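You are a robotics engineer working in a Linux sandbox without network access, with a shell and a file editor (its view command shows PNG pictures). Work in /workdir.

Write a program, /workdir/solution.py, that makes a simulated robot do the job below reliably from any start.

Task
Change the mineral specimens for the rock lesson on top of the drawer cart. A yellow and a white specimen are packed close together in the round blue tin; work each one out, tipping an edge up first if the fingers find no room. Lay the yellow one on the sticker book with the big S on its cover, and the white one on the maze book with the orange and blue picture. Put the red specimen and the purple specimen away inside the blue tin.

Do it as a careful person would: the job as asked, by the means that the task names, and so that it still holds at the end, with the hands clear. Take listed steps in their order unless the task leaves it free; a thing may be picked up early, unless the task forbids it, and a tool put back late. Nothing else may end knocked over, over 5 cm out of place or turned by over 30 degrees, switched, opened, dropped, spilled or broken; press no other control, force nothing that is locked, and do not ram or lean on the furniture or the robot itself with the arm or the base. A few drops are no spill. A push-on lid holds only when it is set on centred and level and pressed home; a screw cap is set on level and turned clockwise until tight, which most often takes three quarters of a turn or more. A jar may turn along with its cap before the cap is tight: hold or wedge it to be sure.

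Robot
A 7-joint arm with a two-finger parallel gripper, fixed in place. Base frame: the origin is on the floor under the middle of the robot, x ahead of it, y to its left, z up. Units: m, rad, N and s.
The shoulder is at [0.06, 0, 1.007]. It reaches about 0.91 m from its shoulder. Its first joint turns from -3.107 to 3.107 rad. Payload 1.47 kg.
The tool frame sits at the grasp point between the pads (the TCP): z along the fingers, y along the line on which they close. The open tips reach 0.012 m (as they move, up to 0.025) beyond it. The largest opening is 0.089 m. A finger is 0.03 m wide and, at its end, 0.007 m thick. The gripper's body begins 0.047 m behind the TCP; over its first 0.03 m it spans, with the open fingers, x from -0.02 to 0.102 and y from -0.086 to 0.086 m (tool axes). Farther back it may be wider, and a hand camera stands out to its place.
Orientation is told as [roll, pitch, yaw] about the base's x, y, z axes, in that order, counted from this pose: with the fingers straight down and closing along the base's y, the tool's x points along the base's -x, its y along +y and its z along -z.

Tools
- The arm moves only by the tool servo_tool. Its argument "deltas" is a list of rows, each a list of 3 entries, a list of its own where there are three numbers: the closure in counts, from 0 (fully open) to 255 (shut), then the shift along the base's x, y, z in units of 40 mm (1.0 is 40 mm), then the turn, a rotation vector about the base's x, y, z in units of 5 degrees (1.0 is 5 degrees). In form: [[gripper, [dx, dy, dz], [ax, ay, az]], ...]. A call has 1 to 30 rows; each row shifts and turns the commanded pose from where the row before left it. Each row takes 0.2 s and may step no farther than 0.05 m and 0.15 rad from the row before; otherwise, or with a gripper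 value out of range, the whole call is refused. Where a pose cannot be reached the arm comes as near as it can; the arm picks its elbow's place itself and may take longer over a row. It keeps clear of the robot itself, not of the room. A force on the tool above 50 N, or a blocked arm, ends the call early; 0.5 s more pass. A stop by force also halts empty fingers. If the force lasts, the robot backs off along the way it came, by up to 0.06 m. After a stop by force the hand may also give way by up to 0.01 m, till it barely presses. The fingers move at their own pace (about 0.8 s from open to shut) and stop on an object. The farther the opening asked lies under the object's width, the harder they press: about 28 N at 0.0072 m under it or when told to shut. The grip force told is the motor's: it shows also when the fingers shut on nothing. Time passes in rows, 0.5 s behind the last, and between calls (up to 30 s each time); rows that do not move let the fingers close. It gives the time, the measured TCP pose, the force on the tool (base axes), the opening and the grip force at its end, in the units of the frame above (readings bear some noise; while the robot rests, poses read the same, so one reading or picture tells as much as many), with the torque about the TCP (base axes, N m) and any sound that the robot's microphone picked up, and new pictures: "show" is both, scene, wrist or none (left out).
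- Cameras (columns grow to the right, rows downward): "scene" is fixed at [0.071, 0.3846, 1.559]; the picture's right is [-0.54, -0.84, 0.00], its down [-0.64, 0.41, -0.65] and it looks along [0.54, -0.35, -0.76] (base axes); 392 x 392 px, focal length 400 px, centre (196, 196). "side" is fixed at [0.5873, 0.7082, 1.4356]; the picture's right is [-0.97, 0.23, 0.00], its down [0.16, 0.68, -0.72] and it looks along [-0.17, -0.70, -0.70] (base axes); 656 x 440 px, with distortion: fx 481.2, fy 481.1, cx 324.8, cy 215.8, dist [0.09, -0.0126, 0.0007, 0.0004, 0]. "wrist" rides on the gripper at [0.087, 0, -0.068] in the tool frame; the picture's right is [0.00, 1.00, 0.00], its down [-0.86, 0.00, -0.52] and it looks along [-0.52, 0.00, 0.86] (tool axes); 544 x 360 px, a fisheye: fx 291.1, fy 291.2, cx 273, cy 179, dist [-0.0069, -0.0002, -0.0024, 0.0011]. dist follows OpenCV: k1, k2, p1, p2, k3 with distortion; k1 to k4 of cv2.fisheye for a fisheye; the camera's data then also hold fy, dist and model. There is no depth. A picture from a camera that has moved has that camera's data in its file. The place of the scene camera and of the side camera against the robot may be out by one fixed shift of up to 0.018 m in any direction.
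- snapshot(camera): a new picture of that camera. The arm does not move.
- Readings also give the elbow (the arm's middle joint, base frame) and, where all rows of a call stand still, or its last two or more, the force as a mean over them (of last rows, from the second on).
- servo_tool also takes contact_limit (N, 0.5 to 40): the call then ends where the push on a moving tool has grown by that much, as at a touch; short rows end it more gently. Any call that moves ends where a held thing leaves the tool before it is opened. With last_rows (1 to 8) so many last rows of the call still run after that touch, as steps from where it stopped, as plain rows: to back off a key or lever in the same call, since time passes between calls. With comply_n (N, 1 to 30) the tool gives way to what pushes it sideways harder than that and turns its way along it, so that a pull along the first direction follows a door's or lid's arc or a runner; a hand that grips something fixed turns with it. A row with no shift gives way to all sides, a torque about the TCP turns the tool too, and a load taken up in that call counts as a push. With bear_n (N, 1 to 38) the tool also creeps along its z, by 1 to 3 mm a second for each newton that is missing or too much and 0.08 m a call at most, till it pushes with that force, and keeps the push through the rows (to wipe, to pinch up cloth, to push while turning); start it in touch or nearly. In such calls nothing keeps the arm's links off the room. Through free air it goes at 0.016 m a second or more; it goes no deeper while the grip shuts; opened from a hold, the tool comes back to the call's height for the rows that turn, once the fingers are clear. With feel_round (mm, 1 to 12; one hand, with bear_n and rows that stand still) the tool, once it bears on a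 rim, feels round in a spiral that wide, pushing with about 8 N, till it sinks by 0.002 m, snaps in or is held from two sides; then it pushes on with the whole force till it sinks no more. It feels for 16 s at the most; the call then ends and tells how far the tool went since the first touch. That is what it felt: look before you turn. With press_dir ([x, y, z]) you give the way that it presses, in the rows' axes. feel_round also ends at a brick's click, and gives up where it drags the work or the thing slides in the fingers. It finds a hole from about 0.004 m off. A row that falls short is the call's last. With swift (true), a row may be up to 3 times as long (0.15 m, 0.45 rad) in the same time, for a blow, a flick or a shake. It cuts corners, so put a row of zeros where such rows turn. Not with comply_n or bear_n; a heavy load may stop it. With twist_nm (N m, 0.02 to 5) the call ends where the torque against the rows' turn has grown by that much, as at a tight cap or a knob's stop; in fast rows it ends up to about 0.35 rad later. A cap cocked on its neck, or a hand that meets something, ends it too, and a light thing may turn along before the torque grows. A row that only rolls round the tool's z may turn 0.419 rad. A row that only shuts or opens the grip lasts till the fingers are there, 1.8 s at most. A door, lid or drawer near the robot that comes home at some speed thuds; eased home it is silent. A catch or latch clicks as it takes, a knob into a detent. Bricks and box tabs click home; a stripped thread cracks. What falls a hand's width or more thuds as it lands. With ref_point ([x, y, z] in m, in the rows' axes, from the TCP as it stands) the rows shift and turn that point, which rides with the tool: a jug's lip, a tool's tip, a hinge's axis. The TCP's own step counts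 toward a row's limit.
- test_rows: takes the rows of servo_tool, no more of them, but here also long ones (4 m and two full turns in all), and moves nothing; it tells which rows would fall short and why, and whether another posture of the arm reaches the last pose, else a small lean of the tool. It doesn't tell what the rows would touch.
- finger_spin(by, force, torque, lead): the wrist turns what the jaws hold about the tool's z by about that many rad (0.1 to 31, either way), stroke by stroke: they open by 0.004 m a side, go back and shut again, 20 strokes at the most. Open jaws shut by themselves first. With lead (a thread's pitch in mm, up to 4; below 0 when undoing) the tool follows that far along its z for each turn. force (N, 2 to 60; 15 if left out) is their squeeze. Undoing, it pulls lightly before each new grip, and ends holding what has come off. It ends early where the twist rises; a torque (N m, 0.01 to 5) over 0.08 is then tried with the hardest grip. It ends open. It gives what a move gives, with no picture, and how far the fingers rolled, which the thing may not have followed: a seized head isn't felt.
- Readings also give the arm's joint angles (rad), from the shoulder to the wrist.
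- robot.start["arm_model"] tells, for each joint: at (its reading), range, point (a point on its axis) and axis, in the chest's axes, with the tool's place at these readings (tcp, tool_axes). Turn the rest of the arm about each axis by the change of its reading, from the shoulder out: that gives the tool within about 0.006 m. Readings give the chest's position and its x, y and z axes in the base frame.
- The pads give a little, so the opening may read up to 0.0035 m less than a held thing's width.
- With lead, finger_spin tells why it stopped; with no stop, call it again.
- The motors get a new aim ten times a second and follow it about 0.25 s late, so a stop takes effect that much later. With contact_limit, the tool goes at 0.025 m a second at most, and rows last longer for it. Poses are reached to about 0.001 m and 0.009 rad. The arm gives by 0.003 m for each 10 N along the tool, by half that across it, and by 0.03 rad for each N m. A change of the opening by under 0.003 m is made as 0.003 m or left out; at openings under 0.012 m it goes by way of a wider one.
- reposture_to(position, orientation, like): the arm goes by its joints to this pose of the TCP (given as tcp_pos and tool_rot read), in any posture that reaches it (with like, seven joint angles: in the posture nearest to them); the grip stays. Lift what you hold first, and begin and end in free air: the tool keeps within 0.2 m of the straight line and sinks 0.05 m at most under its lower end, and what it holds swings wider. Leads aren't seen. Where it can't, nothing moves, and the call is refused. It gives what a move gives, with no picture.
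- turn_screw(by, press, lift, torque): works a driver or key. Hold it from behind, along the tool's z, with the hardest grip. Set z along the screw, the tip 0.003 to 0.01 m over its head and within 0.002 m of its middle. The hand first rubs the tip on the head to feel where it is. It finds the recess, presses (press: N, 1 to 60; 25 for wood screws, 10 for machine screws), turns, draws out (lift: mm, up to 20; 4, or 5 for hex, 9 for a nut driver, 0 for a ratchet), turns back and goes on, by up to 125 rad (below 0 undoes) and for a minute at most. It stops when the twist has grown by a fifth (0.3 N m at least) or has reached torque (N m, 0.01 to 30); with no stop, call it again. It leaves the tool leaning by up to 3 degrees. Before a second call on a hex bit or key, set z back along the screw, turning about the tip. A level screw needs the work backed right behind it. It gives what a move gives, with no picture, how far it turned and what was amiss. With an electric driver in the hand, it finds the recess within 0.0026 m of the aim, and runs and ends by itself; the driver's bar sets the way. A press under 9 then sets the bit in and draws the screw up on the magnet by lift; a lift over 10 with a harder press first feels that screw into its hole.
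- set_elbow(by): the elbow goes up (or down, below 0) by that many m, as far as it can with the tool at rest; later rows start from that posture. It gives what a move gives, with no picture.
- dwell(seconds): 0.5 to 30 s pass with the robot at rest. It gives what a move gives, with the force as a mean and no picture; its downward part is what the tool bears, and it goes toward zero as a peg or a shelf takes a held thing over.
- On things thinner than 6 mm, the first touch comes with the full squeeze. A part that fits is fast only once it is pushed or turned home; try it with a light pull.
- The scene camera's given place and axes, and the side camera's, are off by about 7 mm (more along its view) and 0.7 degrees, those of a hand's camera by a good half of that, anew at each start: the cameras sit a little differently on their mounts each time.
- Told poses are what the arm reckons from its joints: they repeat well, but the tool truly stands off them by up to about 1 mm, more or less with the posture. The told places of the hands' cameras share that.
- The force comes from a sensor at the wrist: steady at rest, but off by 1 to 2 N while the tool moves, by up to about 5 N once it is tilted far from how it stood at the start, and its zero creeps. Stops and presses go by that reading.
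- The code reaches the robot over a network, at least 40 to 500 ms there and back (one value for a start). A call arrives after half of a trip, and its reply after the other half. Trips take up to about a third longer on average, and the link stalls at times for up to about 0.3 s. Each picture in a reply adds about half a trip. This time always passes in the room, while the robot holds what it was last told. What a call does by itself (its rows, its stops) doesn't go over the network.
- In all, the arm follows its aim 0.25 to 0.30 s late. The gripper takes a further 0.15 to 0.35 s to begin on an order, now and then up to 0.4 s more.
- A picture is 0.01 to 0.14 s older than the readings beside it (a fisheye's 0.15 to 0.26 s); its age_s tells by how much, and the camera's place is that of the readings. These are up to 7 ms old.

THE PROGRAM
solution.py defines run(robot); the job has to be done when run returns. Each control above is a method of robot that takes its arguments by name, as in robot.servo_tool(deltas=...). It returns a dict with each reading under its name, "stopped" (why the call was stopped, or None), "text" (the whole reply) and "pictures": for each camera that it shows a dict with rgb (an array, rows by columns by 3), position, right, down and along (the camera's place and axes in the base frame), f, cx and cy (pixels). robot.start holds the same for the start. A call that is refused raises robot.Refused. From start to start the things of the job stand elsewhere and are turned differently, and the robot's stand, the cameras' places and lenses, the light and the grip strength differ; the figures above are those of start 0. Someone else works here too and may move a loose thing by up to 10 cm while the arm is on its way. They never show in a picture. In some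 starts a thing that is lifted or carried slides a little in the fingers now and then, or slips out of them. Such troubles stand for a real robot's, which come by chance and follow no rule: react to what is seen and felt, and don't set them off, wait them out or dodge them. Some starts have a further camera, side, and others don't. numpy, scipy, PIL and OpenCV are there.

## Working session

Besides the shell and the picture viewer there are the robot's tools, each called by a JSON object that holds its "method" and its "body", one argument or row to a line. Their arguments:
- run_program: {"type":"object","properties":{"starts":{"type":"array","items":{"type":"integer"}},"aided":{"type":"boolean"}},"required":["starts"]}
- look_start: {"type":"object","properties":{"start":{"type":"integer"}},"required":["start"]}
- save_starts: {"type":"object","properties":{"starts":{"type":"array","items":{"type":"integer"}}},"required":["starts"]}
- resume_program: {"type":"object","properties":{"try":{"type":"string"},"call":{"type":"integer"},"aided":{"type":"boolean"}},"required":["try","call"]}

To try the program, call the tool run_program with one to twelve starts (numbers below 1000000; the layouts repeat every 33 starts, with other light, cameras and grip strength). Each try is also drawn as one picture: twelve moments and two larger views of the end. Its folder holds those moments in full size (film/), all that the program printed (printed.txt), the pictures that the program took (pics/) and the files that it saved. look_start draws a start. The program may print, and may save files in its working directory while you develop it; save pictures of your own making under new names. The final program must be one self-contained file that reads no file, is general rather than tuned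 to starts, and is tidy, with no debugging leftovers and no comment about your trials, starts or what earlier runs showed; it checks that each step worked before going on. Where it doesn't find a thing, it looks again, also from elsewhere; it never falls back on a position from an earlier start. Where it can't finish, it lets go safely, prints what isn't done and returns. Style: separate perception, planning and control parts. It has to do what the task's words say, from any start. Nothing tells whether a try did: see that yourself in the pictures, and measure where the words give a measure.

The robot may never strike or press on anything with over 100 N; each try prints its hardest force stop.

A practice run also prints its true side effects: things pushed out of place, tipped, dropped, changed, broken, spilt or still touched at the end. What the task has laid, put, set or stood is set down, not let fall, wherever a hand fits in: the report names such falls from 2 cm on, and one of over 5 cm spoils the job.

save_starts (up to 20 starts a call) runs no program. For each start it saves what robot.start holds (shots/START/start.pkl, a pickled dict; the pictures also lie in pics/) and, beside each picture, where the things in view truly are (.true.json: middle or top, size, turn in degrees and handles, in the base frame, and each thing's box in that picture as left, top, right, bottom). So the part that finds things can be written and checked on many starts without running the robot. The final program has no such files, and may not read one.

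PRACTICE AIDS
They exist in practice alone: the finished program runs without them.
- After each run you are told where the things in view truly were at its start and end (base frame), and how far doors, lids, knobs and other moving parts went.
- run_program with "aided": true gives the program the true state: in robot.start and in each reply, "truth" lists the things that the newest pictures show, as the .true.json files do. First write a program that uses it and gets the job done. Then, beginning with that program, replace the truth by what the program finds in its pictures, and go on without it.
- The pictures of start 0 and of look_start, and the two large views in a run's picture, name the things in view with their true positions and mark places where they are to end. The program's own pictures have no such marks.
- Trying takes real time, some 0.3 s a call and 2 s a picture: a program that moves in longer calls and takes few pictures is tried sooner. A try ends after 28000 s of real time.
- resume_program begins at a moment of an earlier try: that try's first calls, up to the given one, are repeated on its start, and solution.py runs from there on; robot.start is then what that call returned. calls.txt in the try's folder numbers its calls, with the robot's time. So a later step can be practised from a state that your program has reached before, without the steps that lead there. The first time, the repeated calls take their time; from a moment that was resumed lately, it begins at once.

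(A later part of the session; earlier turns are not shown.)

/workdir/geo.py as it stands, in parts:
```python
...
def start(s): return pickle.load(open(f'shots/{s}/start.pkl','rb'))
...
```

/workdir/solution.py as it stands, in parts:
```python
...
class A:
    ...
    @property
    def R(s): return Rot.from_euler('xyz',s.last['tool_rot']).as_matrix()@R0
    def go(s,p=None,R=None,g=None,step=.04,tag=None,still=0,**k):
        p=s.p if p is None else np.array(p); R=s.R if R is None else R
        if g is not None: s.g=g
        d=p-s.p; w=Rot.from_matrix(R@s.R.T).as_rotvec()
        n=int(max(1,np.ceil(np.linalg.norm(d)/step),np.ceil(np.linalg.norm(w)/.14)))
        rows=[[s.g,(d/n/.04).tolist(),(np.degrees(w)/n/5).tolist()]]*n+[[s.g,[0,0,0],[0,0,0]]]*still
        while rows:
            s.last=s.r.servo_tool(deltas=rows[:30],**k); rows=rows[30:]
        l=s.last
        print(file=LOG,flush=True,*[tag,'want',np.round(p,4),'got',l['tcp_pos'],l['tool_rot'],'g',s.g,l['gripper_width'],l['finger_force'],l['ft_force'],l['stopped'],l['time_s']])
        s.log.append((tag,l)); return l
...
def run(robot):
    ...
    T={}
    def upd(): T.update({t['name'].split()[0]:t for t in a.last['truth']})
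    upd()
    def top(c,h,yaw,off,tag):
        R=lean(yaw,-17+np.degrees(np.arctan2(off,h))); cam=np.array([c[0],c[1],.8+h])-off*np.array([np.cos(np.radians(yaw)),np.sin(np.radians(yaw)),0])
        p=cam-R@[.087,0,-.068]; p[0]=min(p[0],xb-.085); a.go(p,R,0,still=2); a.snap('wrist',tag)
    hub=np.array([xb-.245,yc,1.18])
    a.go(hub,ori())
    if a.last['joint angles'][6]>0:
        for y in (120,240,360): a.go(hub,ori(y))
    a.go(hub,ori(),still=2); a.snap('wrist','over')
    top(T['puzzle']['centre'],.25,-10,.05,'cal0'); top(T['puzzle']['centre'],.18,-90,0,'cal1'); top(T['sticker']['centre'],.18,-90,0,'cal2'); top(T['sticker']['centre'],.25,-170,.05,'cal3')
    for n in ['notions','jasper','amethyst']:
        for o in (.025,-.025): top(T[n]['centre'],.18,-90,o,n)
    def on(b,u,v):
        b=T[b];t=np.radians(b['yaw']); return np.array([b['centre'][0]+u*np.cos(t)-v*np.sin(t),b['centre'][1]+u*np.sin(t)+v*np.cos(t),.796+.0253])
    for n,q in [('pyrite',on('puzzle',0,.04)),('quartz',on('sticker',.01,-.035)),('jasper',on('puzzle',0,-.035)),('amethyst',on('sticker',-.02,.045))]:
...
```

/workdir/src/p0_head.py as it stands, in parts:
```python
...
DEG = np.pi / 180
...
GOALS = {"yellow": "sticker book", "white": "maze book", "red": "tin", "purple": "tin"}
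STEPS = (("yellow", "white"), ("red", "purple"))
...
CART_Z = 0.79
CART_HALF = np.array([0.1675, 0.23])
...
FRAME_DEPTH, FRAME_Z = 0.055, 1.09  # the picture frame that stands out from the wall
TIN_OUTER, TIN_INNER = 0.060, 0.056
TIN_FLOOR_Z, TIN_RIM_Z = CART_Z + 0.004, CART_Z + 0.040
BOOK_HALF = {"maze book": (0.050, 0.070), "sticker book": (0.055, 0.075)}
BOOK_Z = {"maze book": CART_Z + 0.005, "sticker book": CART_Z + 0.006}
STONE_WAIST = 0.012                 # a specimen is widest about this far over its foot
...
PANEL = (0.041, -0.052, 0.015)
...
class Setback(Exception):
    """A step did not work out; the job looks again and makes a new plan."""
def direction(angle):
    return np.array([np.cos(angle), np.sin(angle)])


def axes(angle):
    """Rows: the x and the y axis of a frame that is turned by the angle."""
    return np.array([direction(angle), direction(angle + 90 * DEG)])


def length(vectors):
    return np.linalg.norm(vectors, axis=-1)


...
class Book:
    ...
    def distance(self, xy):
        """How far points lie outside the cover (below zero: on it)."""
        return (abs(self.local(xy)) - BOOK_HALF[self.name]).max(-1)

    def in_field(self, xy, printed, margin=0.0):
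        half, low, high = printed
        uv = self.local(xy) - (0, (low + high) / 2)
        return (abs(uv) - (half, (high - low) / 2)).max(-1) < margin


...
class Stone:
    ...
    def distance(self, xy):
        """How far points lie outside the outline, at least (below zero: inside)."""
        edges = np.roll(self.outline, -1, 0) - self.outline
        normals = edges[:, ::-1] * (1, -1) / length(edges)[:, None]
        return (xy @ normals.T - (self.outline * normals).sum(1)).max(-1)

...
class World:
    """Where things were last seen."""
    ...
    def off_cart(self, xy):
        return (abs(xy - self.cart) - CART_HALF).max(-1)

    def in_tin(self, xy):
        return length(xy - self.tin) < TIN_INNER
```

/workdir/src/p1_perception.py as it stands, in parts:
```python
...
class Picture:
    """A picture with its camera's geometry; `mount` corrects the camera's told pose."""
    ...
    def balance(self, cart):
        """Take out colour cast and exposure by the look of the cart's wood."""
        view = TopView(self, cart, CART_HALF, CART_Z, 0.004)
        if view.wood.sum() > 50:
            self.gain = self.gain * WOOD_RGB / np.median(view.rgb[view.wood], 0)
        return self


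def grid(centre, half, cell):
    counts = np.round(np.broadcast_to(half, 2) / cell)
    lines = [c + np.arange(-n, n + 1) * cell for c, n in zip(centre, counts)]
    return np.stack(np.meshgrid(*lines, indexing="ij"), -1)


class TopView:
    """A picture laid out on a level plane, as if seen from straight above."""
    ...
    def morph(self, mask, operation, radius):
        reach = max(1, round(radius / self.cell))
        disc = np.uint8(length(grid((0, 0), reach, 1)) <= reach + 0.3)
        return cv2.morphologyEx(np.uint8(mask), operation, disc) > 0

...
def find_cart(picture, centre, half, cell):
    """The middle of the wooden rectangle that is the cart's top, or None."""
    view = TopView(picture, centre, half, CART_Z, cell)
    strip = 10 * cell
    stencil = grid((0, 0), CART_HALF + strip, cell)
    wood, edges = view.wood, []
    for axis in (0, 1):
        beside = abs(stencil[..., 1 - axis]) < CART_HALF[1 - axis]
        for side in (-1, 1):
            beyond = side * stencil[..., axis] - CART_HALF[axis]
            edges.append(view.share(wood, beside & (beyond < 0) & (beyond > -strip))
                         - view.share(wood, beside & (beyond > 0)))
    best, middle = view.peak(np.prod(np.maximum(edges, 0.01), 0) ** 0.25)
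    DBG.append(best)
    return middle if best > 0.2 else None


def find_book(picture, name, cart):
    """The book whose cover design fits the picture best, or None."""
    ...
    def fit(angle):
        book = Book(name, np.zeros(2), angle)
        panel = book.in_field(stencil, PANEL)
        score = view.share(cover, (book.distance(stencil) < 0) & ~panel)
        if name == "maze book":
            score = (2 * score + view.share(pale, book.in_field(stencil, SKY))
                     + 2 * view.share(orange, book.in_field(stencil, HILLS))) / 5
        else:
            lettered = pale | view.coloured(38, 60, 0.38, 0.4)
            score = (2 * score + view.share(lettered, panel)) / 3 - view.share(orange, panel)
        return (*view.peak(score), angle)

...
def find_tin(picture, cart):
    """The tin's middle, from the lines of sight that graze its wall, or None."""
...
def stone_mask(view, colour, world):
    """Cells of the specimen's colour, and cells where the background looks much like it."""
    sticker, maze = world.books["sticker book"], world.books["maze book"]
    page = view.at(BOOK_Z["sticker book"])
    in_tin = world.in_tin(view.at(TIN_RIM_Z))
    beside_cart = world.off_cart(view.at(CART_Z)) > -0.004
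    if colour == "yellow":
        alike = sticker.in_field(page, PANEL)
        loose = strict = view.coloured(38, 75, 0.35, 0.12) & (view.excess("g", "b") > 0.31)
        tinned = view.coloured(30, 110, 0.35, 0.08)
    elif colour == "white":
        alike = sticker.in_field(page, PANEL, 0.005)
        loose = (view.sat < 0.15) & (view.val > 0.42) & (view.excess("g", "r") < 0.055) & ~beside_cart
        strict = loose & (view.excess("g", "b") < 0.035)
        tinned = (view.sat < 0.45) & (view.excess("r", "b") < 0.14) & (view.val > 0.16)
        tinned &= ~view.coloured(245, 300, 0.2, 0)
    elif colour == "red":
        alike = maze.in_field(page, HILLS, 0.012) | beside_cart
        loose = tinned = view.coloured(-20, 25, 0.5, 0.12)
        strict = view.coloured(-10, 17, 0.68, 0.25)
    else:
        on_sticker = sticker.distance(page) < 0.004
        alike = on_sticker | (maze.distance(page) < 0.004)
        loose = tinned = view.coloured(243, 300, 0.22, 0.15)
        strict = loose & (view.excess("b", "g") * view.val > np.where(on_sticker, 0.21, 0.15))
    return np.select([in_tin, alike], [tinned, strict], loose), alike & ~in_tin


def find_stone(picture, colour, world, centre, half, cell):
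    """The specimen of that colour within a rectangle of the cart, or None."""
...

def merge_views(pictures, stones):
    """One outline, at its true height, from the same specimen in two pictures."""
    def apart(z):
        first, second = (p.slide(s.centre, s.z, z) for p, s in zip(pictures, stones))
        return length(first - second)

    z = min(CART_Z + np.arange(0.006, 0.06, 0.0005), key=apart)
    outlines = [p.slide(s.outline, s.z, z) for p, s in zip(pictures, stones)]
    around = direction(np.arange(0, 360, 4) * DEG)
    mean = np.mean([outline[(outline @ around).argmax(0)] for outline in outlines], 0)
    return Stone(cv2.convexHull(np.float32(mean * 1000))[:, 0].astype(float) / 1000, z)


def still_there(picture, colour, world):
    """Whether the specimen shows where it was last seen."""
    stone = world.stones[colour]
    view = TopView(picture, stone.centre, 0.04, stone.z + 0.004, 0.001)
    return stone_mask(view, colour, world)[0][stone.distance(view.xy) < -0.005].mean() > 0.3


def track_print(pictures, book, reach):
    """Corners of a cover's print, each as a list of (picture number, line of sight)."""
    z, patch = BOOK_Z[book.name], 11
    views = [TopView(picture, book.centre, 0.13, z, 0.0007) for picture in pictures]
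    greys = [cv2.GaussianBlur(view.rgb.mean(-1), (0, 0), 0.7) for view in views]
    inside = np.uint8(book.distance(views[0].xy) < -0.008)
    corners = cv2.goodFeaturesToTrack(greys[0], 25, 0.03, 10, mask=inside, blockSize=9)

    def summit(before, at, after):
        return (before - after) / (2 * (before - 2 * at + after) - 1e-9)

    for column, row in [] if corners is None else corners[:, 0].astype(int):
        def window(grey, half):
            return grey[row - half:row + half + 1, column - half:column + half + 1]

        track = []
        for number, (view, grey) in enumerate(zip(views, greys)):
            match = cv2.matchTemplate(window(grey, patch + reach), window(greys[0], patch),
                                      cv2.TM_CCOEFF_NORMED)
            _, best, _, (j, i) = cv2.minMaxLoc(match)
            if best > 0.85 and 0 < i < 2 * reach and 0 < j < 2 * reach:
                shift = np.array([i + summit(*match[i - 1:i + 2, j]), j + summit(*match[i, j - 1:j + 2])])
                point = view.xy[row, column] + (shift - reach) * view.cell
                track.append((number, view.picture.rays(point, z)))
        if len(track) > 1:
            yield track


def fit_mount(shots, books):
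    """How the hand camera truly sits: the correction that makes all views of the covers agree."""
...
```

```bash
cd /workdir && cat > src/p2_planning.py <<'EOF'


# ---------------------------------------------------------------------------
# Planning
# ---------------------------------------------------------------------------

FULL_OPENING = 0.0888
TIP_DEPTH = 0.024                         # from the TCP to the ends of gripping fingers
PAD_HALF = 0.015
CAMERA_AT = np.array([0.087, 0, -0.068])  # in the tool frame
WALL_MARGIN = 0.010
HOVER_Z = TIN_RIM_Z + 0.030               # empty fingertips travel at this height or above
RELEASE_GAP = 0.004                       # each finger draws back this far to let go
LEANS = np.arange(0, 27, 2) * DEG


@dataclass
class Pose:
    """The hand: the point between its fingertips, its turn about the vertical (counted on
    past a full turn, as the wrist winds up) and its lean about the line of closing."""
    tip: np.ndarray
    yaw: float
    lean: float = 0.0

    @property
    def rotation(self):
        return Rotation.from_euler("yz", [-self.lean, self.yaw])

    @property
    def tcp(self):
        return self.place(np.zeros(3))

    def place(self, tool_points):
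        return self.tip + self.rotation.apply((tool_points - (0, 0, TIP_DEPTH)) * (-1, 1, -1))

    def at_height(self, z):
        return replace(self, tip=np.r_[self.tip[:2], z])

    def shifted(self, x=0.0, y=0.0, z=0.0):
        return replace(self, tip=self.tip + (x, y, z))


@dataclass
class Grasp:
    pose: Pose
    opening: float     # on the way down
    width: float       # of the specimen between the pads
    shape: np.ndarray  # its outline in the hand: along the pads, along the line of closing
    overhang: float    # of its foot under the fingertips
    cost: float


def hand_hull(opening):
    """Outermost points of the fingers, knuckles, body, camera and wrist, in the tool frame."""
    knuckle = np.interp(opening, (0, 0.05, FULL_OPENING), (0.064, 0.075, 0.086))
    boxes = [((-PAD_HALF, PAD_HALF), opening / 2 + 0.013, (TIP_DEPTH,)),
             ((-0.020, 0.020), knuckle, (-0.050, -0.075)),
             ((-0.038, 0.038), 0.053, (-0.047, -0.160)),
             ((-0.057,), 0.030, (-0.086, -0.123)),
             ((0.125,), 0.030, (-0.055, -0.110))]
    points = [(x, side * y, z) for xs, y, zs in boxes for x in xs for side in (-1, 1) for z in zs]
    wrist = [(*0.045 * direction(angle), -z) for angle in np.arange(0, 360, 30) * DEG
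             for z in np.arange(0.16, 0.35, 0.015)]
    return np.array(points + wrist)


def wall_room(pose, hull, world):
    """How much nearer to the wall and its picture frame the hand may go."""
    x, _, z = pose.place(hull).T
    frame = np.interp(z, (FRAME_Z - 0.04, FRAME_Z), (0, FRAME_DEPTH))
    return (world.wall - WALL_MARGIN - frame - x).min()


def lean_limits(yaw, hull, world):
    """For each of LEANS, the largest x at which the fingertips may go down."""
    return np.array([wall_room(Pose(np.r_[0, 0, HOVER_Z], yaw, lean), hull, world) for lean in LEANS])


def wrist_yaws(xy, step):
    """The turns of the hand that the wrist allows over a place, each with a cost."""
    middle = np.arctan2(xy[1], xy[0] - 0.06) - 180 * DEG
    yaws = np.arange(-450, 90, step) * DEG
    strain = abs(yaws - middle) / DEG
    return [(yaw, max(0, s - 180) / 40) for yaw, s in zip(yaws, strain) if s <= 205]


def plan_path(start, goal, opening, world, step):
    """Poses from start to goal, one for each row, bent away from the wall where needed."""
    hull = hand_hull(opening)
    ends = np.array([[*pose.tip, pose.yaw, pose.lean] for pose in (start, goal)])
    span = ends[1] - ends[0]
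    count = int(max(length(span[:3]) / step, length(span[3:]) / 0.13)) + 1
    poses = [Pose(row[:3], *row[3:]) for row in np.linspace(*ends, count + 1)[1:]]
    if world is None:
        return poses
    return [pose.shifted(x=min(0, wall_room(pose, hull, world) + 0.002)) for pose in poses]


def overview_pose(cart):
    return Pose(np.r_[cart - (0.078, 0), CART_Z + 0.366], 0.0)


def view_pose(xy, height=0.18, yaw=-90 * DEG, back=0.0):
    """The hand camera this high over a place and this far back from it, the fingers out of the way."""
    pose = Pose(np.zeros(3), yaw, np.arctan2(back, height) - 17 * DEG)
    eye = np.r_[xy - back * direction(yaw), CART_Z + 0.01 + height]
    return replace(pose, tip=eye - pose.place(CAMERA_AT))


def search_poses(world):
    """Further places to look from when the overview misses something."""
    spots = [world.cart + CART_HALF * (x, y) / 2 for x, y in ((1, 1), (-1, 1), (-1, -1), (1, -1))]
    return [view_pose(xy, 0.28) for xy in [world.tin, *spots] if xy is not None]


def calibration_poses(world):
    maze, sticker = world.books["maze book"].centre, world.books["sticker book"].centre
    return [view_pose(maze, 0.25, -10 * DEG, 0.05), view_pose(maze),
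            view_pose(sticker), view_pose(sticker, 0.25, -170 * DEG, 0.05)]


def lies_at(world, colour, goal):
    """Whether the specimen lies down in the tin, or well within the cover of the book."""
    stone = world.stones[colour]
    if goal == "tin":
        return length(stone.centre - world.tin) < TIN_INNER - 0.008 and stone.z < TIN_RIM_Z - 0.010
    return world.books[goal].distance(stone.centre) < -0.024


def support_z(world, points):
    """Height of the highest surface under these points."""
    if world.in_tin(points).any():
        return TIN_FLOOR_Z
    return max([CART_Z] + [BOOK_Z[name] for name, book in world.books.items()
                           if book.distance(points).min() < 0.003])


def clearance(world, colour, points, inside_tin):
    """The gap from each set of points to the tin's wall and to the other specimens."""
    radius = length(points - world.tin)
    gaps = [TIN_INNER - radius if inside_tin else radius - TIN_OUTER]
    gaps += [stone.distance(points) for name, stone in world.stones.items() if name != colour]
    return np.min(gaps, 0).min(-1)


def tightness(gap, roomy):
    """The cost of a gap, rising steeply as it closes."""
    return 6 * np.maximum(0, 1 - gap / roomy) ** 2


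def finger_outline(side, face, lean):
    """What a finger sweeps on its way down, with its pad at `face` on the line of closing."""
    shear = 0.034 * np.tan(lean)
    layers = ((PAD_HALF, 0.0), (PAD_HALF, 0.007), (0.009, 0.013))
    return np.array([(along, face + side * depth) for half, depth in layers
                     for along in np.linspace(-half - shear, half, 7)])


def pinch_cost(shape, offset, lean, raised):
    """How badly flat pads, this far along the outline and raised by this much, would hold it."""
    along, across = shape.T
    touching = (along[across < across.min() + 0.001], along[across > across.max() - 0.001])
    spans = np.array([(part.min(), part.max()) for part in touching])
    on_pad = np.clip(spans, offset - 0.011, offset + 0.011)
    off_pad = np.maximum(0, np.maximum(spans[:, 0] - on_pad[:, 1], on_pad[:, 0] - spans[:, 1])).sum()
    low, high = on_pad[:, 0].max(), on_pad[:, 1].min()
    skew = max(0, low - high)
    lever = (low + high) / 2 if skew else np.clip(0, low, high)
    pad_edge = raised + (max(low, lever) - offset + PAD_HALF) * np.sin(lean)
    return (off_pad / 0.002 + skew / 0.003 + abs(lever) / 0.003 + abs(lever - offset) / 0.01
            + max(0, pad_edge - 0.003) / 0.0015)


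def plan_grasp(world, colour, failed_yaws=()):
    """The best way to take the specimen from above, or None if the fingers find no room."""
    stone = world.stones[colour]
    centre, border = stone.centre, stone.border()
    inside_tin, foot = world.in_tin(centre), support_z(world, centre)
    narrowest = np.ptp(border @ direction(np.arange(180) * DEG), axis=0).min()
    gaps = np.arange(0.008, 0.001, -0.001)
    grasps = []
    for yaw, strain in wrist_yaws(centre, 5):
        frame = axes(yaw)
        shape = (border - centre) @ frame.T
        flanks = {-1: shape[:, 1].min(), 1: shape[:, 1].max()}
        width = flanks[1] - flanks[-1]
        limits = lean_limits(yaw, hand_hull(width + 2 * gaps[0]), world)
        turn_cost = (strain + abs(yaw) / 5 + (width - narrowest) / 0.005
                     + sum(3 * (abs(np.sin(yaw - failed)) < 0.3) for failed in failed_yaws))
        for offset in np.arange(-0.015, 0.016, 0.003):
            leans = LEANS[limits > (centre + offset * frame[0])[0]]
            if not len(leans):
                continue
            lean, faces, fingers, cost = leans[0], [], [], turn_cost
            for side, flank in flanks.items():
                options = centre + np.array([finger_outline(side, flank + side * gap, lean) + (offset, 0)
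                                             for gap in gaps]) @ frame
                free = clearance(world, colour, options, inside_tin)
                costs = np.where(free > 0.001, tightness(free, 0.007) + tightness(gaps, 0.008), np.inf)
                faces.append(flank + side * gaps[costs.argmin()])
                fingers.append(options[costs.argmin()])
                cost += costs.min()
            if np.isfinite(cost):
                floor = support_z(world, np.vstack(fingers))
                cost += pinch_cost(shape, offset, lean, floor - foot) + lean / (12 * DEG)
                tip = np.r_[centre + (offset, np.mean(faces)) @ frame,
                            floor + 0.0012 + PAD_HALF * np.sin(lean)]
                grasps.append(Grasp(Pose(tip, yaw, lean), np.ptp(faces), width,
                                    shape - (offset, flanks[1] - width / 2), tip[2] - foot, cost))
    return min(grasps, key=lambda grasp: grasp.cost, default=None)


def goal_spots(world, colour, goal):
    """Places for the specimen's middle at a goal, a cost for each, and the surface's height."""
    if goal == "tin":
        spots = grid(world.tin, 0.038, 0.0015).reshape(-1, 2)
        spots = spots[length(spots - world.tin) < 0.038]
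        return spots, np.zeros(len(spots)), TIN_FLOOR_Z
    if goal == "cart":
        spots = grid(world.cart - (0.02, 0), CART_HALF - (0.06, 0.04), 0.008).reshape(-1, 2)
        room = np.min([clearance(world, colour, spots[:, None], False),
                       *(book.distance(spots) for book in world.books.values())], 0)
        cost = 4 * tightness(room, 0.055) + length(spots - world.stones[colour].centre) / 0.04
        best = cost.argsort()[:150]
        return spots[best], cost[best], CART_Z
    book = world.books[goal]
    spots = book.centre + grid((0, 0), np.array(BOOK_HALF[goal]) - 0.03, 0.005).reshape(-1, 2) @ axes(book.angle)
    return spots, length(spots - book.centre) / 0.008, BOOK_Z[goal]


def plan_placing(world, colour, grasp, goal):
    """The hand's pose for setting the held specimen down at the goal, or None if it has no room."""
    spots, spot_costs, surface = goal_spots(world, colour, goal)
    first_in_tin = goal == "tin" and not any(
        world.in_tin(stone.centre) for name, stone in world.stones.items() if name != colour)
    middle, face = grasp.shape.mean(0), grasp.width / 2 + RELEASE_GAP
    hull = hand_hull(2 * face)
    tilts = abs(LEANS - grasp.pose.lean)
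    bodies = np.array([np.vstack([grasp.shape[::2], finger_outline(-1, -face, lean),
                                  finger_outline(1, face, lean)]) for lean in LEANS])
    options = []
    for yaw, strain in wrist_yaws(spots.mean(0), 5):
        frame = axes(yaw)
        tips = spots - middle @ frame
        allowed = np.where(lean_limits(yaw, hull, world) > tips[:, :1], tilts, np.inf)
        lean = allowed.argmin(1)
        free = clearance(world, colour, tips[:, None] + (bodies @ frame)[lean], goal == "tin")
        costs = (spot_costs + strain + tightness(free, 0.006 if goal == "tin" else 0.012)
                 + allowed.min(1) / (8 * DEG) + abs(yaw - grasp.pose.yaw) / 4)
        if first_in_tin:  # keep to the far half, so that the near half stays free
            costs -= (tips[:, 0] + (grasp.shape @ frame)[:, 0].min() - world.tin[0]) / 0.0011
        costs[free < 0.001] = np.inf
        best = costs.argmin()
        if np.isfinite(costs[best]):
            options.append((costs[best], Pose(np.r_[tips[best], surface + grasp.overhang], yaw, LEANS[lean[best]])))
    return min(options, key=lambda option: option[0])[1] if options else None


def carry_z(world, colour, grasp):
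    """Fingertip height at which the held specimen just clears the tin and the other specimens."""
    tops = [stone.z + STONE_WAIST for name, stone in world.stones.items() if name != colour]
    return max([TIN_RIM_Z, *tops]) + 0.012 + grasp.overhang


def plan_tipping(world, colour):
    """Where shut fingertips bear on the specimen's hemmed-in edge, and the pull that frees it."""
    stone = world.stones[colour]
    centre, inside_tin = stone.centre, world.in_tin(stone.centre)
    pulls = 0.02 * direction(np.arange(0, 360, 15) * DEG).T
    moved = stone.border() + pulls[:, None] / 2
    room = np.minimum(clearance(world, colour, moved, inside_tin), -world.off_cart(moved).max(-1))
    pull, hull = pulls[room.argmax()], hand_hull(0.012)
    options = []
    for yaw, strain in wrist_yaws(centre, 15):
        for outward in (0.4, 0.2, 0.0, -0.2):
            spot = centre - outward * pull
            for lean in LEANS[lean_limits(yaw, hull, world) > spot[0]][:1]:
                fingers = np.vstack([finger_outline(side, side * 0.006, lean) for side in (-1, 1)])
                if abs(length(spot + fingers @ axes(yaw) - world.tin) - TIN_INNER - 0.002).min() > 0.004:
                    options.append((strain + abs(yaw) / 5 + 3 * lean - 5 * outward,
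                                    Pose(np.r_[spot, stone.z - 0.004], yaw, lean)))
    if not options:
        raise Setback(f"no finger reaches the {colour} specimen")
    return min(options, key=lambda option: option[0])[1], pull
EOF
cat > src/p3_control.py <<'EOF'


# ---------------------------------------------------------------------------
# Control
# ---------------------------------------------------------------------------

SQUEEZE = 0.006   # the jaws are asked to close this far under the specimen's width
ATTEMPTS = 7      # for each specimen


class Arm:
    """Moves of the hand and the fingers."""

    def __init__(self, robot):
        self.robot, self.state = robot, robot.start
        self.world = None
        self.opening = FULL_OPENING
        x, y, _ = self.state["tcp_pos"]
        self.aim_at_reading(np.arctan2(y, x) - np.pi - self.state["joint angles"][6])

    @property
    def width(self):
        return self.state["gripper_width"]

    def reading(self):
        return np.array(self.state["tcp_pos"]), Rotation.from_euler("xyz", self.state["tool_rot"])

    def aim_at_reading(self, rough_yaw):
        self.aim = self.reading()
        _, pitch, yaw = self.state["tool_rot"]
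        yaw += 2 * np.pi * round((rough_yaw - yaw) / (2 * np.pi))
        self.pose = Pose(self.aim[0] + self.aim[1].apply((0, 0, -TIP_DEPTH)), yaw, -pitch)

    def rows_to(self, pose):
        shift = pose.tcp - self.aim[0]
        turn = (pose.rotation * self.aim[1].inv()).as_rotvec()
        parts = int(max(length(shift) / 0.048, length(turn) / 0.145)) + 1
        self.pose, self.aim = pose, (pose.tcp, pose.rotation)
        return [(shift / parts, turn / parts)] * parts

    def send(self, rows, **options):
        closure = int(np.clip(round(255 * (1 - self.opening / FULL_OPENING)), 0, 255))
        deltas = [[closure, (shift / 0.04).tolist(), (turn / (5 * DEG)).tolist()] for shift, turn in rows]
        self.state = self.robot.servo_tool(deltas=deltas, **options)

    def follow(self, goal, step, **options):
        """Go towards a pose; tell whether the hand got there."""
        path = plan_path(self.pose, goal, max(self.opening, self.width), self.world, step)
        while path:
            rows, first_yaw = [], self.pose.yaw
            while path and len(rows) < 26:
                rows += self.rows_to(path.pop(0))
            self.send(rows, **options)
            position, rotation = self.reading()
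            off = max(length(position - self.aim[0]), 0.1 * (rotation * self.aim[1].inv()).magnitude())
            if self.state["stopped"] or off > 0.005:
                self.aim_at_reading((first_yaw + self.pose.yaw) / 2)
                return False
        return True

    def move(self, goal, step=0.035):
        if not self.follow(goal, step):
            raise Setback(self.state["stopped"] or "a pose is out of reach")

    def feel_down(self, z, step, force=3.5):
        """Sink towards a height; tell whether something was touched on the way."""
        return not self.follow(self.pose.at_height(z), step, contact_limit=force)

    def rise(self, z):
        if self.pose.tip[2] < z:
            self.follow(self.pose.at_height(z), 0.012)

    def rest(self, rows=2):
        self.send([(np.zeros(3), np.zeros(3))] * rows)
        if self.state["stopped"]:
            self.aim_at_reading(self.pose.yaw)

    def set_fingers(self, opening):
        self.opening = opening
        self.rest()

    def holds(self):
        return self.width > max(0.014, self.opening + 0.0015) and self.state["finger_force"] > 5

    def close_on(self, width):
        """Close until the pads press firmly on something; tell whether they do."""
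        for _ in range(5):
            self.set_fingers(width - SQUEEZE)
            if self.width > width - 0.002 or self.width < 0.019:
                break
            width = self.width - 0.001
        return self.holds()


class Job:
    """Looks, moves one specimen, and looks again until all lie where they belong."""

    def __init__(self, robot):
        self.robot, self.arm = robot, Arm(robot)
        self.world = None
        self.mount = np.zeros(6)
        self.held = None  # colour and grasp of the specimen in the fingers
        self.attempts = dict.fromkeys(GOALS, 0)
        self.failed_yaws = {colour: [] for colour in GOALS}

    # Looking

    def shoot(self, camera="wrist"):
        return self.robot.snapshot(camera=camera)["pictures"][camera]

    def look(self, pose=None):
        """A picture of the hand camera, from the given pose or from where it is."""
        if pose:
            if not self.held:
                self.arm.opening = FULL_OPENING
            self.arm.follow(pose, 0.04)
        self.arm.rest(1)
        picture = Picture(self.shoot(), self.mount)
        return picture.balance(self.world.cart) if self.world else picture

    def fixed_views(self):
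        return (Picture(self.shoot(name)) for name in self.robot.start["pictures"] if name != "wrist")

    def locate_cart(self):
        def views():
            yield from self.fixed_views()
            for y in (0.0, 0.25, -0.25):
                yield self.look(Pose(np.array([0.36, y, CART_Z + 0.42]), -30 * DEG, 20 * DEG))

        for picture in views():
            cart = find_cart(picture, (0.55, 0), (0.5, 0.8), 0.005)
            if cart is not None and find_tin(picture.balance(cart), cart) is not None:
                self.world = self.arm.world = World(cart)
                return
        raise Setback("the cart with the tin is not in sight")

    def survey(self):
        """Find everything anew, from above the cart and if need be from elsewhere."""
        world = self.world
        pictures = [self.look(overview_pose(world.cart))]
        cart = find_cart(pictures[0], world.cart, CART_HALF + 0.08, 0.002)
        if cart is not None:
            world.cart = cart

        def further_views():
            yield from map(self.look, search_poses(world))
            yield from (picture.balance(world.cart) for picture in self.fixed_views())

        def seek(find, further=further_views()):
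            for picture in pictures:
                if (found := find(picture)) is not None:
                    return found
            for picture in further:
                pictures.append(picture)
                if (found := find(picture)) is not None:
                    return found
            return None

        tin = seek(lambda picture: find_tin(picture, world.cart))
        books = {name: seek(lambda picture: find_book(picture, name, world.cart)) for name in BOOK_Z}
        if tin is None or not all(books.values()):
            raise Setback("the tin or a book is not in sight")
        world.tin, world.books = tin, books
        for colour in GOALS:
            if not (self.held and self.held[0] == colour):
                world.stones[colour] = seek(
                    lambda picture: find_stone(picture, colour, world, world.cart, CART_HALF + 0.03, 0.0015))
                if world.stones[colour] is None:
                    del world.stones[colour]
        return pictures[0]

    def calibrate(self):
        for _ in range(3):
            pictures = [self.survey(), *map(self.look, calibration_poses(self.world))]
            mount = fit_mount([picture.data for picture in pictures], self.world.books.values())
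            if mount is not None:
                self.mount = mount
                return
        print("The hand camera's views do not agree; going on with its told place.")

    def inspect(self, spot):
        """Measure the tin and the specimens round a place in two close views; give their colours."""
        world = self.world
        pictures = [self.look(view_pose(spot, back=back)) for back in (0.025, -0.025)]
        if length(spot - world.tin) < 0.13:
            tins = [tin for picture in pictures if (tin := find_tin(picture, world.cart)) is not None]
            if tins:
                world.tin = np.mean(tins, 0)
            elif world.in_tin(spot):
                raise Setback("the tin has been moved")
        seen = []
        for colour, last in list(world.stones.items()):
            if length(last.centre - spot) < 0.085 and not (self.held and self.held[0] == colour):
                stones = [find_stone(picture, colour, world, last.centre, 0.06, 0.0006) for picture in pictures]
                if all(stone and length(stone.centre - last.centre) < 0.028 for stone in stones):
                    world.stones[colour] = merge_views(pictures, stones)
                    seen.append(colour)
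        return seen

    # Handling

    def check_hold(self):
        if not self.arm.holds():
            colour, self.held = self.held[0], None
            raise Setback(f"the {colour} specimen slipped out of the fingers")

    def tip_free(self, colour):
        """Bear on the specimen's edge and draw it out to where the fingers fit beside it."""
        arm = self.arm
        pose, pull = plan_tipping(self.world, colour)
        arm.opening = 0.012
        arm.move(pose.at_height(HOVER_Z))
        if arm.feel_down(pose.tip[2], 0.0015):
            arm.send([(np.r_[pull, 0] / 10, np.zeros(3))] * 10, bear_n=4)
            arm.aim_at_reading(pose.yaw)
        arm.rise(HOVER_Z)

    def pick(self, colour, grasp):
        arm, pose = self.arm, grasp.pose
        arm.opening = grasp.opening
        arm.move(pose.at_height(HOVER_Z))
        arm.rest()
        touched = arm.feel_down(pose.tip[2], 0.003)
        if touched:
            arm.move(arm.pose.shifted(z=0.0012))
        if not still_there(self.look(), colour, self.world):
            raise Setback(f"the {colour} specimen has been moved")
        self.failed_yaws[colour].append(pose.yaw)
        if touched and arm.pose.tip[2] > max(pose.tip[2] + 0.004, self.world.stones[colour].z - 0.008):
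            raise Setback(f"the fingers met something beside the {colour} specimen")
        if not arm.close_on(grasp.width):
            raise Setback(f"the fingers missed the {colour} specimen")
        width = arm.width
        arm.move(arm.pose.shifted(z=0.005), 0.0025)
        if not arm.holds() or arm.width < width - 0.0015:
            arm.feel_down(pose.tip[2], 0.001)
            raise Setback(f"the grip on the {colour} specimen is not firm")
        self.failed_yaws[colour].clear()
        self.held = colour, replace(grasp, width=arm.width)

    def carry(self, pose):
        """Lift the specimen no higher than needed and bring it over a pose."""
        z = carry_z(self.world, *self.held)
        self.arm.rise(z)
        self.check_hold()
        arrived = self.arm.follow(pose.at_height(z), 0.025)
        self.check_hold()
        if not arrived:
            raise Setback("the way to the goal is barred")

    def lower(self, pose):
        """Feel the specimen down onto its surface, edging off what is in the way; tell if it is down."""
        arm, world = self.arm, self.world
        colour, grasp = self.held
        spot = pose.tip[:2] + grasp.shape.mean(0) @ axes(pose.yaw)
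        neighbours = [stone.centre for name, stone in world.stones.items()
                      if name != colour and length(stone.centre - spot) < 0.07]
        for tries_left in range(4, -1, -1):
            touched = arm.feel_down(pose.tip[2] + 0.005, 0.0025) or arm.feel_down(pose.tip[2] - 0.008, 0.001)
            short = arm.pose.tip[2] - pose.tip[2]
            if touched and short < 0.006:
                return True
            self.check_hold()
            on_rim = short > 0.018
            if touched and not on_rim and not (neighbours and tries_left):
                return True
            if not touched or not tries_left or not world.in_tin(spot):
                return False
            way = world.tin - spot if on_rim else spot - neighbours[0]
            arm.rise(arm.pose.tip[2] + 0.005)
            arm.move(arm.pose.shifted(*way / (length(way) + 1e-9) * 0.0025))

    def release(self):
        self.held = None
        self.arm.set_fingers(self.arm.width + 2 * RELEASE_GAP)
        self.arm.rise(HOVER_Z)

    def put(self, goal):
        """Set the held specimen down at a goal, looking again if the goal has changed."""
        for _ in range(3):
            pose = plan_placing(self.world, *self.held, goal)
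            if pose is None:
                break
            self.carry(pose)
            if (goal == "cart" or goal_in_place(self.look(), goal, self.world)) and self.lower(pose):
                self.release()
                return
            self.arm.rise(HOVER_Z)
            self.survey()
            if goal == "tin":
                self.inspect(self.world.tin)
        raise Setback(f"no room for the {self.held[0]} specimen at the {goal}")

    def transfer(self, colour, goal):
        """Bring a specimen to a goal, or else make the room that this needs."""
        world = self.world
        if goal == "tin" and not world.in_tin(world.stones[colour].centre):
            self.inspect(world.tin)
        if colour not in self.inspect(world.stones[colour].centre):
            raise Setback(f"the {colour} specimen has been moved")
        grasp = plan_grasp(world, colour, self.failed_yaws[colour])
        if grasp is None:
            self.tip_free(colour)
            return
        if plan_placing(world, colour, grasp, goal) is None:
            goal = "cart"
        self.pick(colour, grasp)
        self.put(goal)

    def stand_clear(self):
        """Set down what is held, free the fingers and lift them over the things."""
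        try:
            if self.held:
                self.put("cart")
        except Setback as setback:
            print(f"Setback: {setback}.")
            if self.held:
                self.arm.feel_down(CART_Z, 0.002)
        if self.held or self.arm.state["finger_force"] > 3:
            self.release()
        self.arm.rise(HOVER_Z)

    # The job as a whole

    def undone(self):
        stones = self.world.stones if self.world else {}
        return [colour for colour, goal in GOALS.items()
                if colour not in stones or not lies_at(self.world, colour, goal)]

    def next_colour(self):
        """The next specimen in the job's order; a stubborn one lets its fellow go first."""
        for step in STEPS:
            waiting = [colour for colour in step if colour in self.undone()
                       and colour in self.world.stones and self.attempts[colour] < ATTEMPTS]
            if waiting:
                return min(waiting, key=lambda colour: self.attempts[colour] // 3)
        return None

    def work(self):
        self.locate_cart()
        self.calibrate()
        self.survey()
        while colour := self.next_colour():
            self.attempts[colour] += 1
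            try:
                self.transfer(colour, GOALS[colour])
            except Setback as setback:
                print(f"Setback: {setback}.")
                self.stand_clear()
            self.survey()


def run(robot):
    job = Job(robot)
    try:
        job.work()
    except (Setback, robot.Refused) as trouble:
        print(f"Stopped: {trouble}.")
        job.stand_clear()
    for colour in job.undone():
        print(f"Not done: the {colour} specimen is not at the {GOALS[colour]}.")
    if not job.undone():
        print("All four specimens are in their places.")
EOF
python - <<'EOF'
s=open('/workdir/src/p1_perception.py').read()
s=s.replace("    DBG.append(best)\n","")
s=s.replace('''def track_print(''','''def goal_in_place(picture, goal, world):
    """Whether the tin or a book still hides the wood where it was last seen."""
    if goal == "tin":
        view = TopView(picture, world.tin, TIN_OUTER, TIN_RIM_Z, 0.001)
        covered = length(view.xy - world.tin) < TIN_OUTER
    else:
        book = world.books[goal]
        view = TopView(picture, book.centre, 0.1, BOOK_Z[goal], 0.001)
        covered = (book.distance(view.xy) < -0.004) & ~book.in_field(view.xy, PANEL)
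    bare = view.morph(view.wood & (view.hue < 43) & covered, cv2.MORPH_OPEN, 0.002)
    return bare.sum() < 0.05 * covered.sum()


def track_print(''')
open('/workdir/src/p1_perception.py','w').write(s)
EOF
cat > src/p9_debug.py <<'EOF'


# ---- development harness (not part of the final program)
import pickle, traceback, time as _time
_F=open('dbg.txt','a'); _LOG=[]
def _p(*a): print(*a,file=_F,flush=True)
def _fmt(v):
    if isinstance(v,Pose): return 'Pose(%s yaw %.0f lean %.0f)'%(np.round(v.tip,4),v.yaw/DEG,v.lean/DEG)
    if isinstance(v,Grasp): return 'Grasp(%s open %.4f w %.4f cost %.2f)'%(_fmt(v.pose),v.opening,v.width,v.cost)
    if isinstance(v,Stone): return 'Stone(%s z %.4f)'%(np.round(v.centre,4),v.z)
    if isinstance(v,np.ndarray): return str(np.round(v,4))
    if isinstance(v,tuple): return ' '.join(map(_fmt,v))
    return str(v)
def _wrap(name):
    f=globals()[name]
    def g(*a,**k):
        t=_time.process_time(); r=f(*a,**k); _p('  *',name,[x for x in a if isinstance(x,str)],'->',_fmt(r),'%.1fs'%(_time.process_time()-t))
        if name.startswith('plan_'):
            w=a[0]; _LOG.append((name,dict(cart=w.cart,tin=w.tin,books={n:(b.centre,b.angle) for n,b in w.books.items()},stones={n:(s.outline,s.z) for n,s in w.stones.items()},colour=a[1])))
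        if name=='fit_mount': _LOG.append((name,r))
        return r
    globals()[name]=g
for _n in ('plan_grasp','plan_placing','plan_tipping','still_there','goal_in_place','fit_mount','merge_views'): _wrap(_n)
class _Spy:
    def __init__(s,r): s.r=r; s.start=r.start; s.Refused=r.Refused; s.n=0; s.T={}; s.truth(r.start)
    def truth(s,l):
        for t in l.get('truth') or []:
            k=t['name'].split()[0]
            if k in('pyrite','quartz','jasper','amethyst','notions','sticker','puzzle'):
                v=(t['centre'],t['yaw'],t['tilt'])
                if s.T.get(k)!=v: _p('      truth',k,*v)
                s.T[k]=v
    def servo_tool(s,**k):
        l=s.r.servo_tool(**k); s.n+=1
        _p(s.n,'t',l['time_s'],len(k['deltas']),'rows',{a:b for a,b in k.items() if a!='deltas'} or '',l['tcp_pos'],np.round(np.degrees(l['tool_rot'])).astype(int),'g',k['deltas'][0][0],l['gripper_width'],l['finger_force'],l['ft_force'],'J7',l['joint angles'][6],(l['stopped'] or '')[:70])
        s.truth(l); return l
    def snapshot(s,**k):
        l=s.r.snapshot(**k); s.n+=1; _p(s.n,'snap',k['camera']); s.truth(l)
        d=dict(l['pictures'][k['camera']]); d['rgb']=cv2.imencode('.png',np.asarray(d['rgb']))[1]; _LOG.append(('snap',s.n,d,dict(s.T))); return l
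    def __getattr__(s,n):
        f=getattr(s.r,n)
        def g(**k):
            s.n+=1; _p(s.n,n,k if n!='test_rows' else ''); return f(**k)
        return g
_run=run
def run(robot):
    try: _run(_Spy(robot))
    except Exception: _p(traceback.format_exc()); raise
    finally: pickle.dump(_LOG,open('log.pkl','wb'))
EOF
cat > build.sh <<'EOF'
cd /workdir
cat src/p0_head.py src/p1_perception.py src/p2_planning.py src/p3_control.py > sol.py
if [ "$1" = final ]; then cp sol.py solution.py; else cat sol.py $1 src/p9_debug.py > solution.py; fi
python -c "import sol" && wc -l sol.py
EOF
sh build.sh
cat > t5.py <<'EOF'
from sol import *
from geo import start
for s in range(20):
    o=[]
    for c in ('scene','side'):
        p=Picture(start(s)['pictures'][c]); cart=find_cart(p,(0.55,0),(0.5,0.8),0.005); o.append(find_tin(p.balance(cart),cart) is not None)
    print(s,o,list(start(s)['pictures']),end='; ')
EOF
python t5.py
```

```text
1077 sol.py
0 [True, True] ['scene', 'wrist', 'side']; 1 [True, True] ['scene', 'wrist', 'side']; 2 [True, True] ['scene', 'wrist', 'side']; 3 [True, True] ['scene', 'wrist', 'side']; 4 [True, True] ['scene', 'wrist', 'side']; 5 [True, True] ['scene', 'wrist', 'side']; 6 [True, True] ['scene', 'wrist', 'side']; 7 [True, True] ['scene', 'wrist', 'side']; 8 [True, True] ['scene', 'wrist', 'side']; 9 [True, True] ['scene', 'wrist', 'side']; 10 [True, True] ['scene', 'wrist', 'side']; 11 [True, True] ['scene', 'wrist', 'side']; 12 [True, True] ['scene', 'wrist', 'side']; 13 [True, True] ['scene', 'wrist', 'side']; 14 [True, True] ['scene', 'wrist', 'side']; 15 [True, True] ['scene', 'wrist', 'side']; 16 [True, True] ['scene', 'wrist', 'side']; 17 [True, True] ['scene', 'wrist', 'side']; 18 [True, True] ['scene', 'wrist', 'side']; 19 [True, True] ['scene',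 'wrist', 'side']; 
```

```bash
cd /workdir && cat > t6.py <<'EOF'
from sol import *
from geo import start
import pickle,time
NM={'yellow':'pyrite specimen','white':'quartz specimen','red':'jasper specimen','purple':'amethyst specimen'}
def fmt(v):
    if isinstance(v,Pose): return 'Pose(%s yaw %.0f lean %.0f)'%(np.round(v.tip,4),v.yaw/DEG,v.lean/DEG)
    if isinstance(v,Grasp): return 'Grasp(%s open %.4f w %.4f cost %.2f)'%(fmt(v.pose),v.opening,v.width,v.cost)
def load(d):
    L=pickle.load(open(f'runs/{d}/log.pkl','rb')); s=int(d.split('start')[1])%33; m=np.load(f'runs/{d}/mount.npy')
    cart=find_cart(Picture(start(s)['pictures']['scene']),(0.55,0),(0.5,0.8),0.005)
    def P(tag): return [Picture(l['pictures']['wrist'],m).balance(cart) for t,l in L if t==tag]
    def TT(tag): return {t['name']:t for tg,l in L if tg==tag for t in l['truth']}
    p=P('over')[0]; cart=find_cart(p,cart,CART_HALF+.08,.002)
    W=World(cart,find_tin(P('notions')[0],cart),{n:find_book(p,n,cart) for n in BOOK_Z})
    for c,tag in [('yellow','notions'),('white','notions'),('red','jasper'),('purple','amethyst')]:
        cc=np.array(TT(tag)[NM[c]]['centre'][:2]); ps=P(tag)
        W.stones[c]=merge_views(ps,[find_stone(q,c,W,cc,.07,.0006) for q in ps])
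    return W
if __name__=='__main__':
  for d in ('008_start33','008_start38'):
    W=load(d); print(d,W.tin,W.wall)
    for c in GOALS:
        t=time.time(); g=plan_grasp(W,c); t1=time.time(); p=plan_placing(W,c,g,GOALS[c]); t2=time.time()
        print(c,np.round(W.stones[c].centre,4),fmt(g),fmt(p),'%.1f %.1f'%(t1-t,t2-t1), fmt(plan_placing(W,c,g,'cart')))
        W.stones[c]=Stone(p.tip[:2]+g.shape[::3]@axes(p.yaw),.806)
EOF
python t6.py
```

```text
008_start33 [0.6509506  0.10870257] 0.7635000000000001
yellow [0.6247 0.1092] Grasp(Pose([0.628  0.1107 0.7952] yaw -10 lean 0) open 0.0467 w 0.0317 cost 0.58) Pose([0.4746 0.2352 0.7972] yaw -10 lean 0) 0.5 0.5 Pose([0.6106 0.2157 0.7912] yaw -10 lean 0)
white [0.6718 0.1099] Grasp(Pose([0.6718 0.1105 0.7968] yaw 5 lean 6) open 0.0499 w 0.0339 cost 0.53) Pose([0.482  0.0292 0.7978] yaw 0 lean 6) 0.3 0.3 Pose([0.656  0.2227 0.7928] yaw 5 lean 6)
red [0.5708 0.3665] Grasp(Pose([0.5708 0.3664 0.7912] yaw 35 lean 0) open 0.0545 w 0.0385 cost 0.15) Pose([0.6781 0.1161 0.7952] yaw 15 lean 6) 0.7 9.6 Pose([0.5682 0.3579 0.7912] yaw 30 lean 0)
purple [ 0.5878 -0.0353] Grasp(Pose([ 0.5878 -0.0347  0.7912] yaw -5 lean 0) open 0.0544 w 0.0384 cost 0.33) Pose([0.6272 0.1095 0.7952] yaw -5 lean 0) 0.6 9.8 Pose([ 0.6163 -0.0252  0.7912] yaw -5 lean 0)
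008_start38 [0.59988674 0.11523113] 0.7145
yellow [0.5744 0.1158] Grasp(Pose([0.5777 0.1173 0.7952] yaw -10 lean 0) open 0.0467 w 0.0317 cost 0.52) Pose([0.4232 0.2452 0.7972] yaw -10 lean 0) 0.5 0.3 Pose([0.5537 0.0157 0.7912] yaw -10 lean 0)
white [0.6214 0.117 ] Grasp(Pose([0.6213 0.1173 0.7968] yaw 10 lean 6) open 0.0490 w 0.0330 cost 0.66) Pose([0.4204 0.0764 0.7978] yaw 10 lean 6) 0.3 0.2 Pose([0.6069 0.2304 0.7928] yaw 10 lean 6)
red [0.4538 0.3458] Grasp(Pose([0.4539 0.3457 0.7912] yaw 40 lean 0) open 0.0548 w 0.0388 cost 0.32) Pose([0.6267 0.1106 0.7952] yaw -10 lean 6) 0.6 3.4 Pose([0.4549 0.3498 0.7912] yaw 35 lean 0)
purple [0.6318 0.0051] Grasp(Pose([0.6318 0.0039 0.7933] yaw 0 lean 8) open 0.0573 w 0.0413 cost 1.39) Pose([0.5804 0.1154 0.7973] yaw 0 lean 8) 0.3 3.1 Pose([ 0.607  -0.0033  0.7933] yaw 0 lean 8)
```

```bash
cd /workdir && python - <<'EOF'
s=open('src/p2_planning.py').read()
s=s.replace('''    radius = length(points - world.tin)
    gaps = [TIN_INNER - radius if inside_tin else radius - TIN_OUTER]
    gaps += [stone.distance(points) for name, stone in world.stones.items() if name != colour]
    return np.min(gaps, 0).min(-1)
''','''    radius = np.hypot(*np.moveaxis(points - world.tin, -1, 0))
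    gaps = TIN_INNER - radius.max(-1) if inside_tin else radius.min(-1) - TIN_OUTER
    for stone in world.others(colour):
        if world.in_tin(stone.centre) == inside_tin:
            gaps[gaps > 0] = np.minimum(gaps[gaps > 0], stone.distance(points[gaps > 0]).min(-1))
    return gaps
''')
s=s.replace('''not any(
        world.in_tin(stone.centre) for name, stone in world.stones.items() if name != colour)''','''not any(world.in_tin(stone.centre) for stone in world.others(colour))''')
s=s.replace("for name, stone in world.stones.items() if name != colour]\n    return max([TIN","for stone in world.others(colour)]\n    return max([TIN")
open('src/p2_planning.py','w').write(s)
s=open('src/p0_head.py').read()
s+='''
    def others(self, colour):
        return [stone for name, stone in self.stones.items() if name != colour]
'''
open('src/p0_head.py','w').write(s)
s=open('src/p3_control.py').read()
s=s.replace('''[stone.centre for name, stone in world.stones.items()
                      if name != colour and length(stone.centre - spot) < 0.07]''','''[stone.centre for stone in world.others(colour) if length(stone.centre - spot) < 0.07]''')
open('src/p3_control.py','w').write(s)
EOF
sh build.sh; python t6.py | cut -c1-190
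```

```text
1080 sol.py
008_start33 [0.6509506  0.10870257] 0.7635000000000001
yellow [0.6247 0.1092] Grasp(Pose([0.628  0.1107 0.7952] yaw -10 lean 0) open 0.0467 w 0.0317 cost 0.58) Pose([0.4746 0.2352 0.7972] yaw -10 lean 0) 0.4 0.3 Pose([0.6106 0.2157 0.7912] yaw -
white [0.6718 0.1099] Grasp(Pose([0.6718 0.1105 0.7968] yaw 5 lean 6) open 0.0499 w 0.0339 cost 0.53) Pose([0.482  0.0292 0.7978] yaw 0 lean 6) 0.2 0.2 Pose([0.656  0.2227 0.7928] yaw 5 lean
red [0.5708 0.3665] Grasp(Pose([0.5708 0.3664 0.7912] yaw 35 lean 0) open 0.0545 w 0.0385 cost 0.15) Pose([0.6781 0.1161 0.7952] yaw 15 lean 6) 0.6 0.2 Pose([0.5682 0.3579 0.7912] yaw 30 lea
purple [ 0.5878 -0.0353] Grasp(Pose([ 0.5878 -0.0347  0.7912] yaw -5 lean 0) open 0.0544 w 0.0384 cost 0.33) Pose([0.6272 0.1095 0.7952] yaw -5 lean 0) 0.5 0.9 Pose([ 0.6163 -0.0252  0.7912]
008_start38 [0.59988674 0.11523113] 0.7145
yellow [0.5744 0.1158] Grasp(Pose([0.5777 0.1173 0.7952] yaw -10 lean 0) open 0.0467 w 0.0317 cost 0.52) Pose([0.4232 0.2452 0.7972] yaw -10 lean 0) 0.4 0.2 Pose([0.5537 0.0157 0.7912] yaw -
white [0.6214 0.117 ] Grasp(Pose([0.6213 0.1173 0.7968] yaw 10 lean 6) open 0.0490 w 0.0330 cost 0.66) Pose([0.4204 0.0764 0.7978] yaw 10 lean 6) 0.2 0.2 Pose([0.6069 0.2304 0.7928] yaw 10 l
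red [0.4538 0.3458] Grasp(Pose([0.4539 0.3457 0.7912] yaw 40 lean 0) open 0.0548 w 0.0388 cost 0.32) Pose([0.6267 0.1106 0.7952] yaw -10 lean 6) 0.6 0.2 Pose([0.4549 0.3498 0.7912] yaw 35 le
purple [0.6318 0.0051] Grasp(Pose([0.6318 0.0039 0.7933] yaw 0 lean 8) open 0.0573 w 0.0413 cost 1.39) Pose([0.5804 0.1154 0.7973] yaw 0 lean 8) 0.3 0.5 Pose([ 0.607  -0.0033  0.7933] yaw 0 
```

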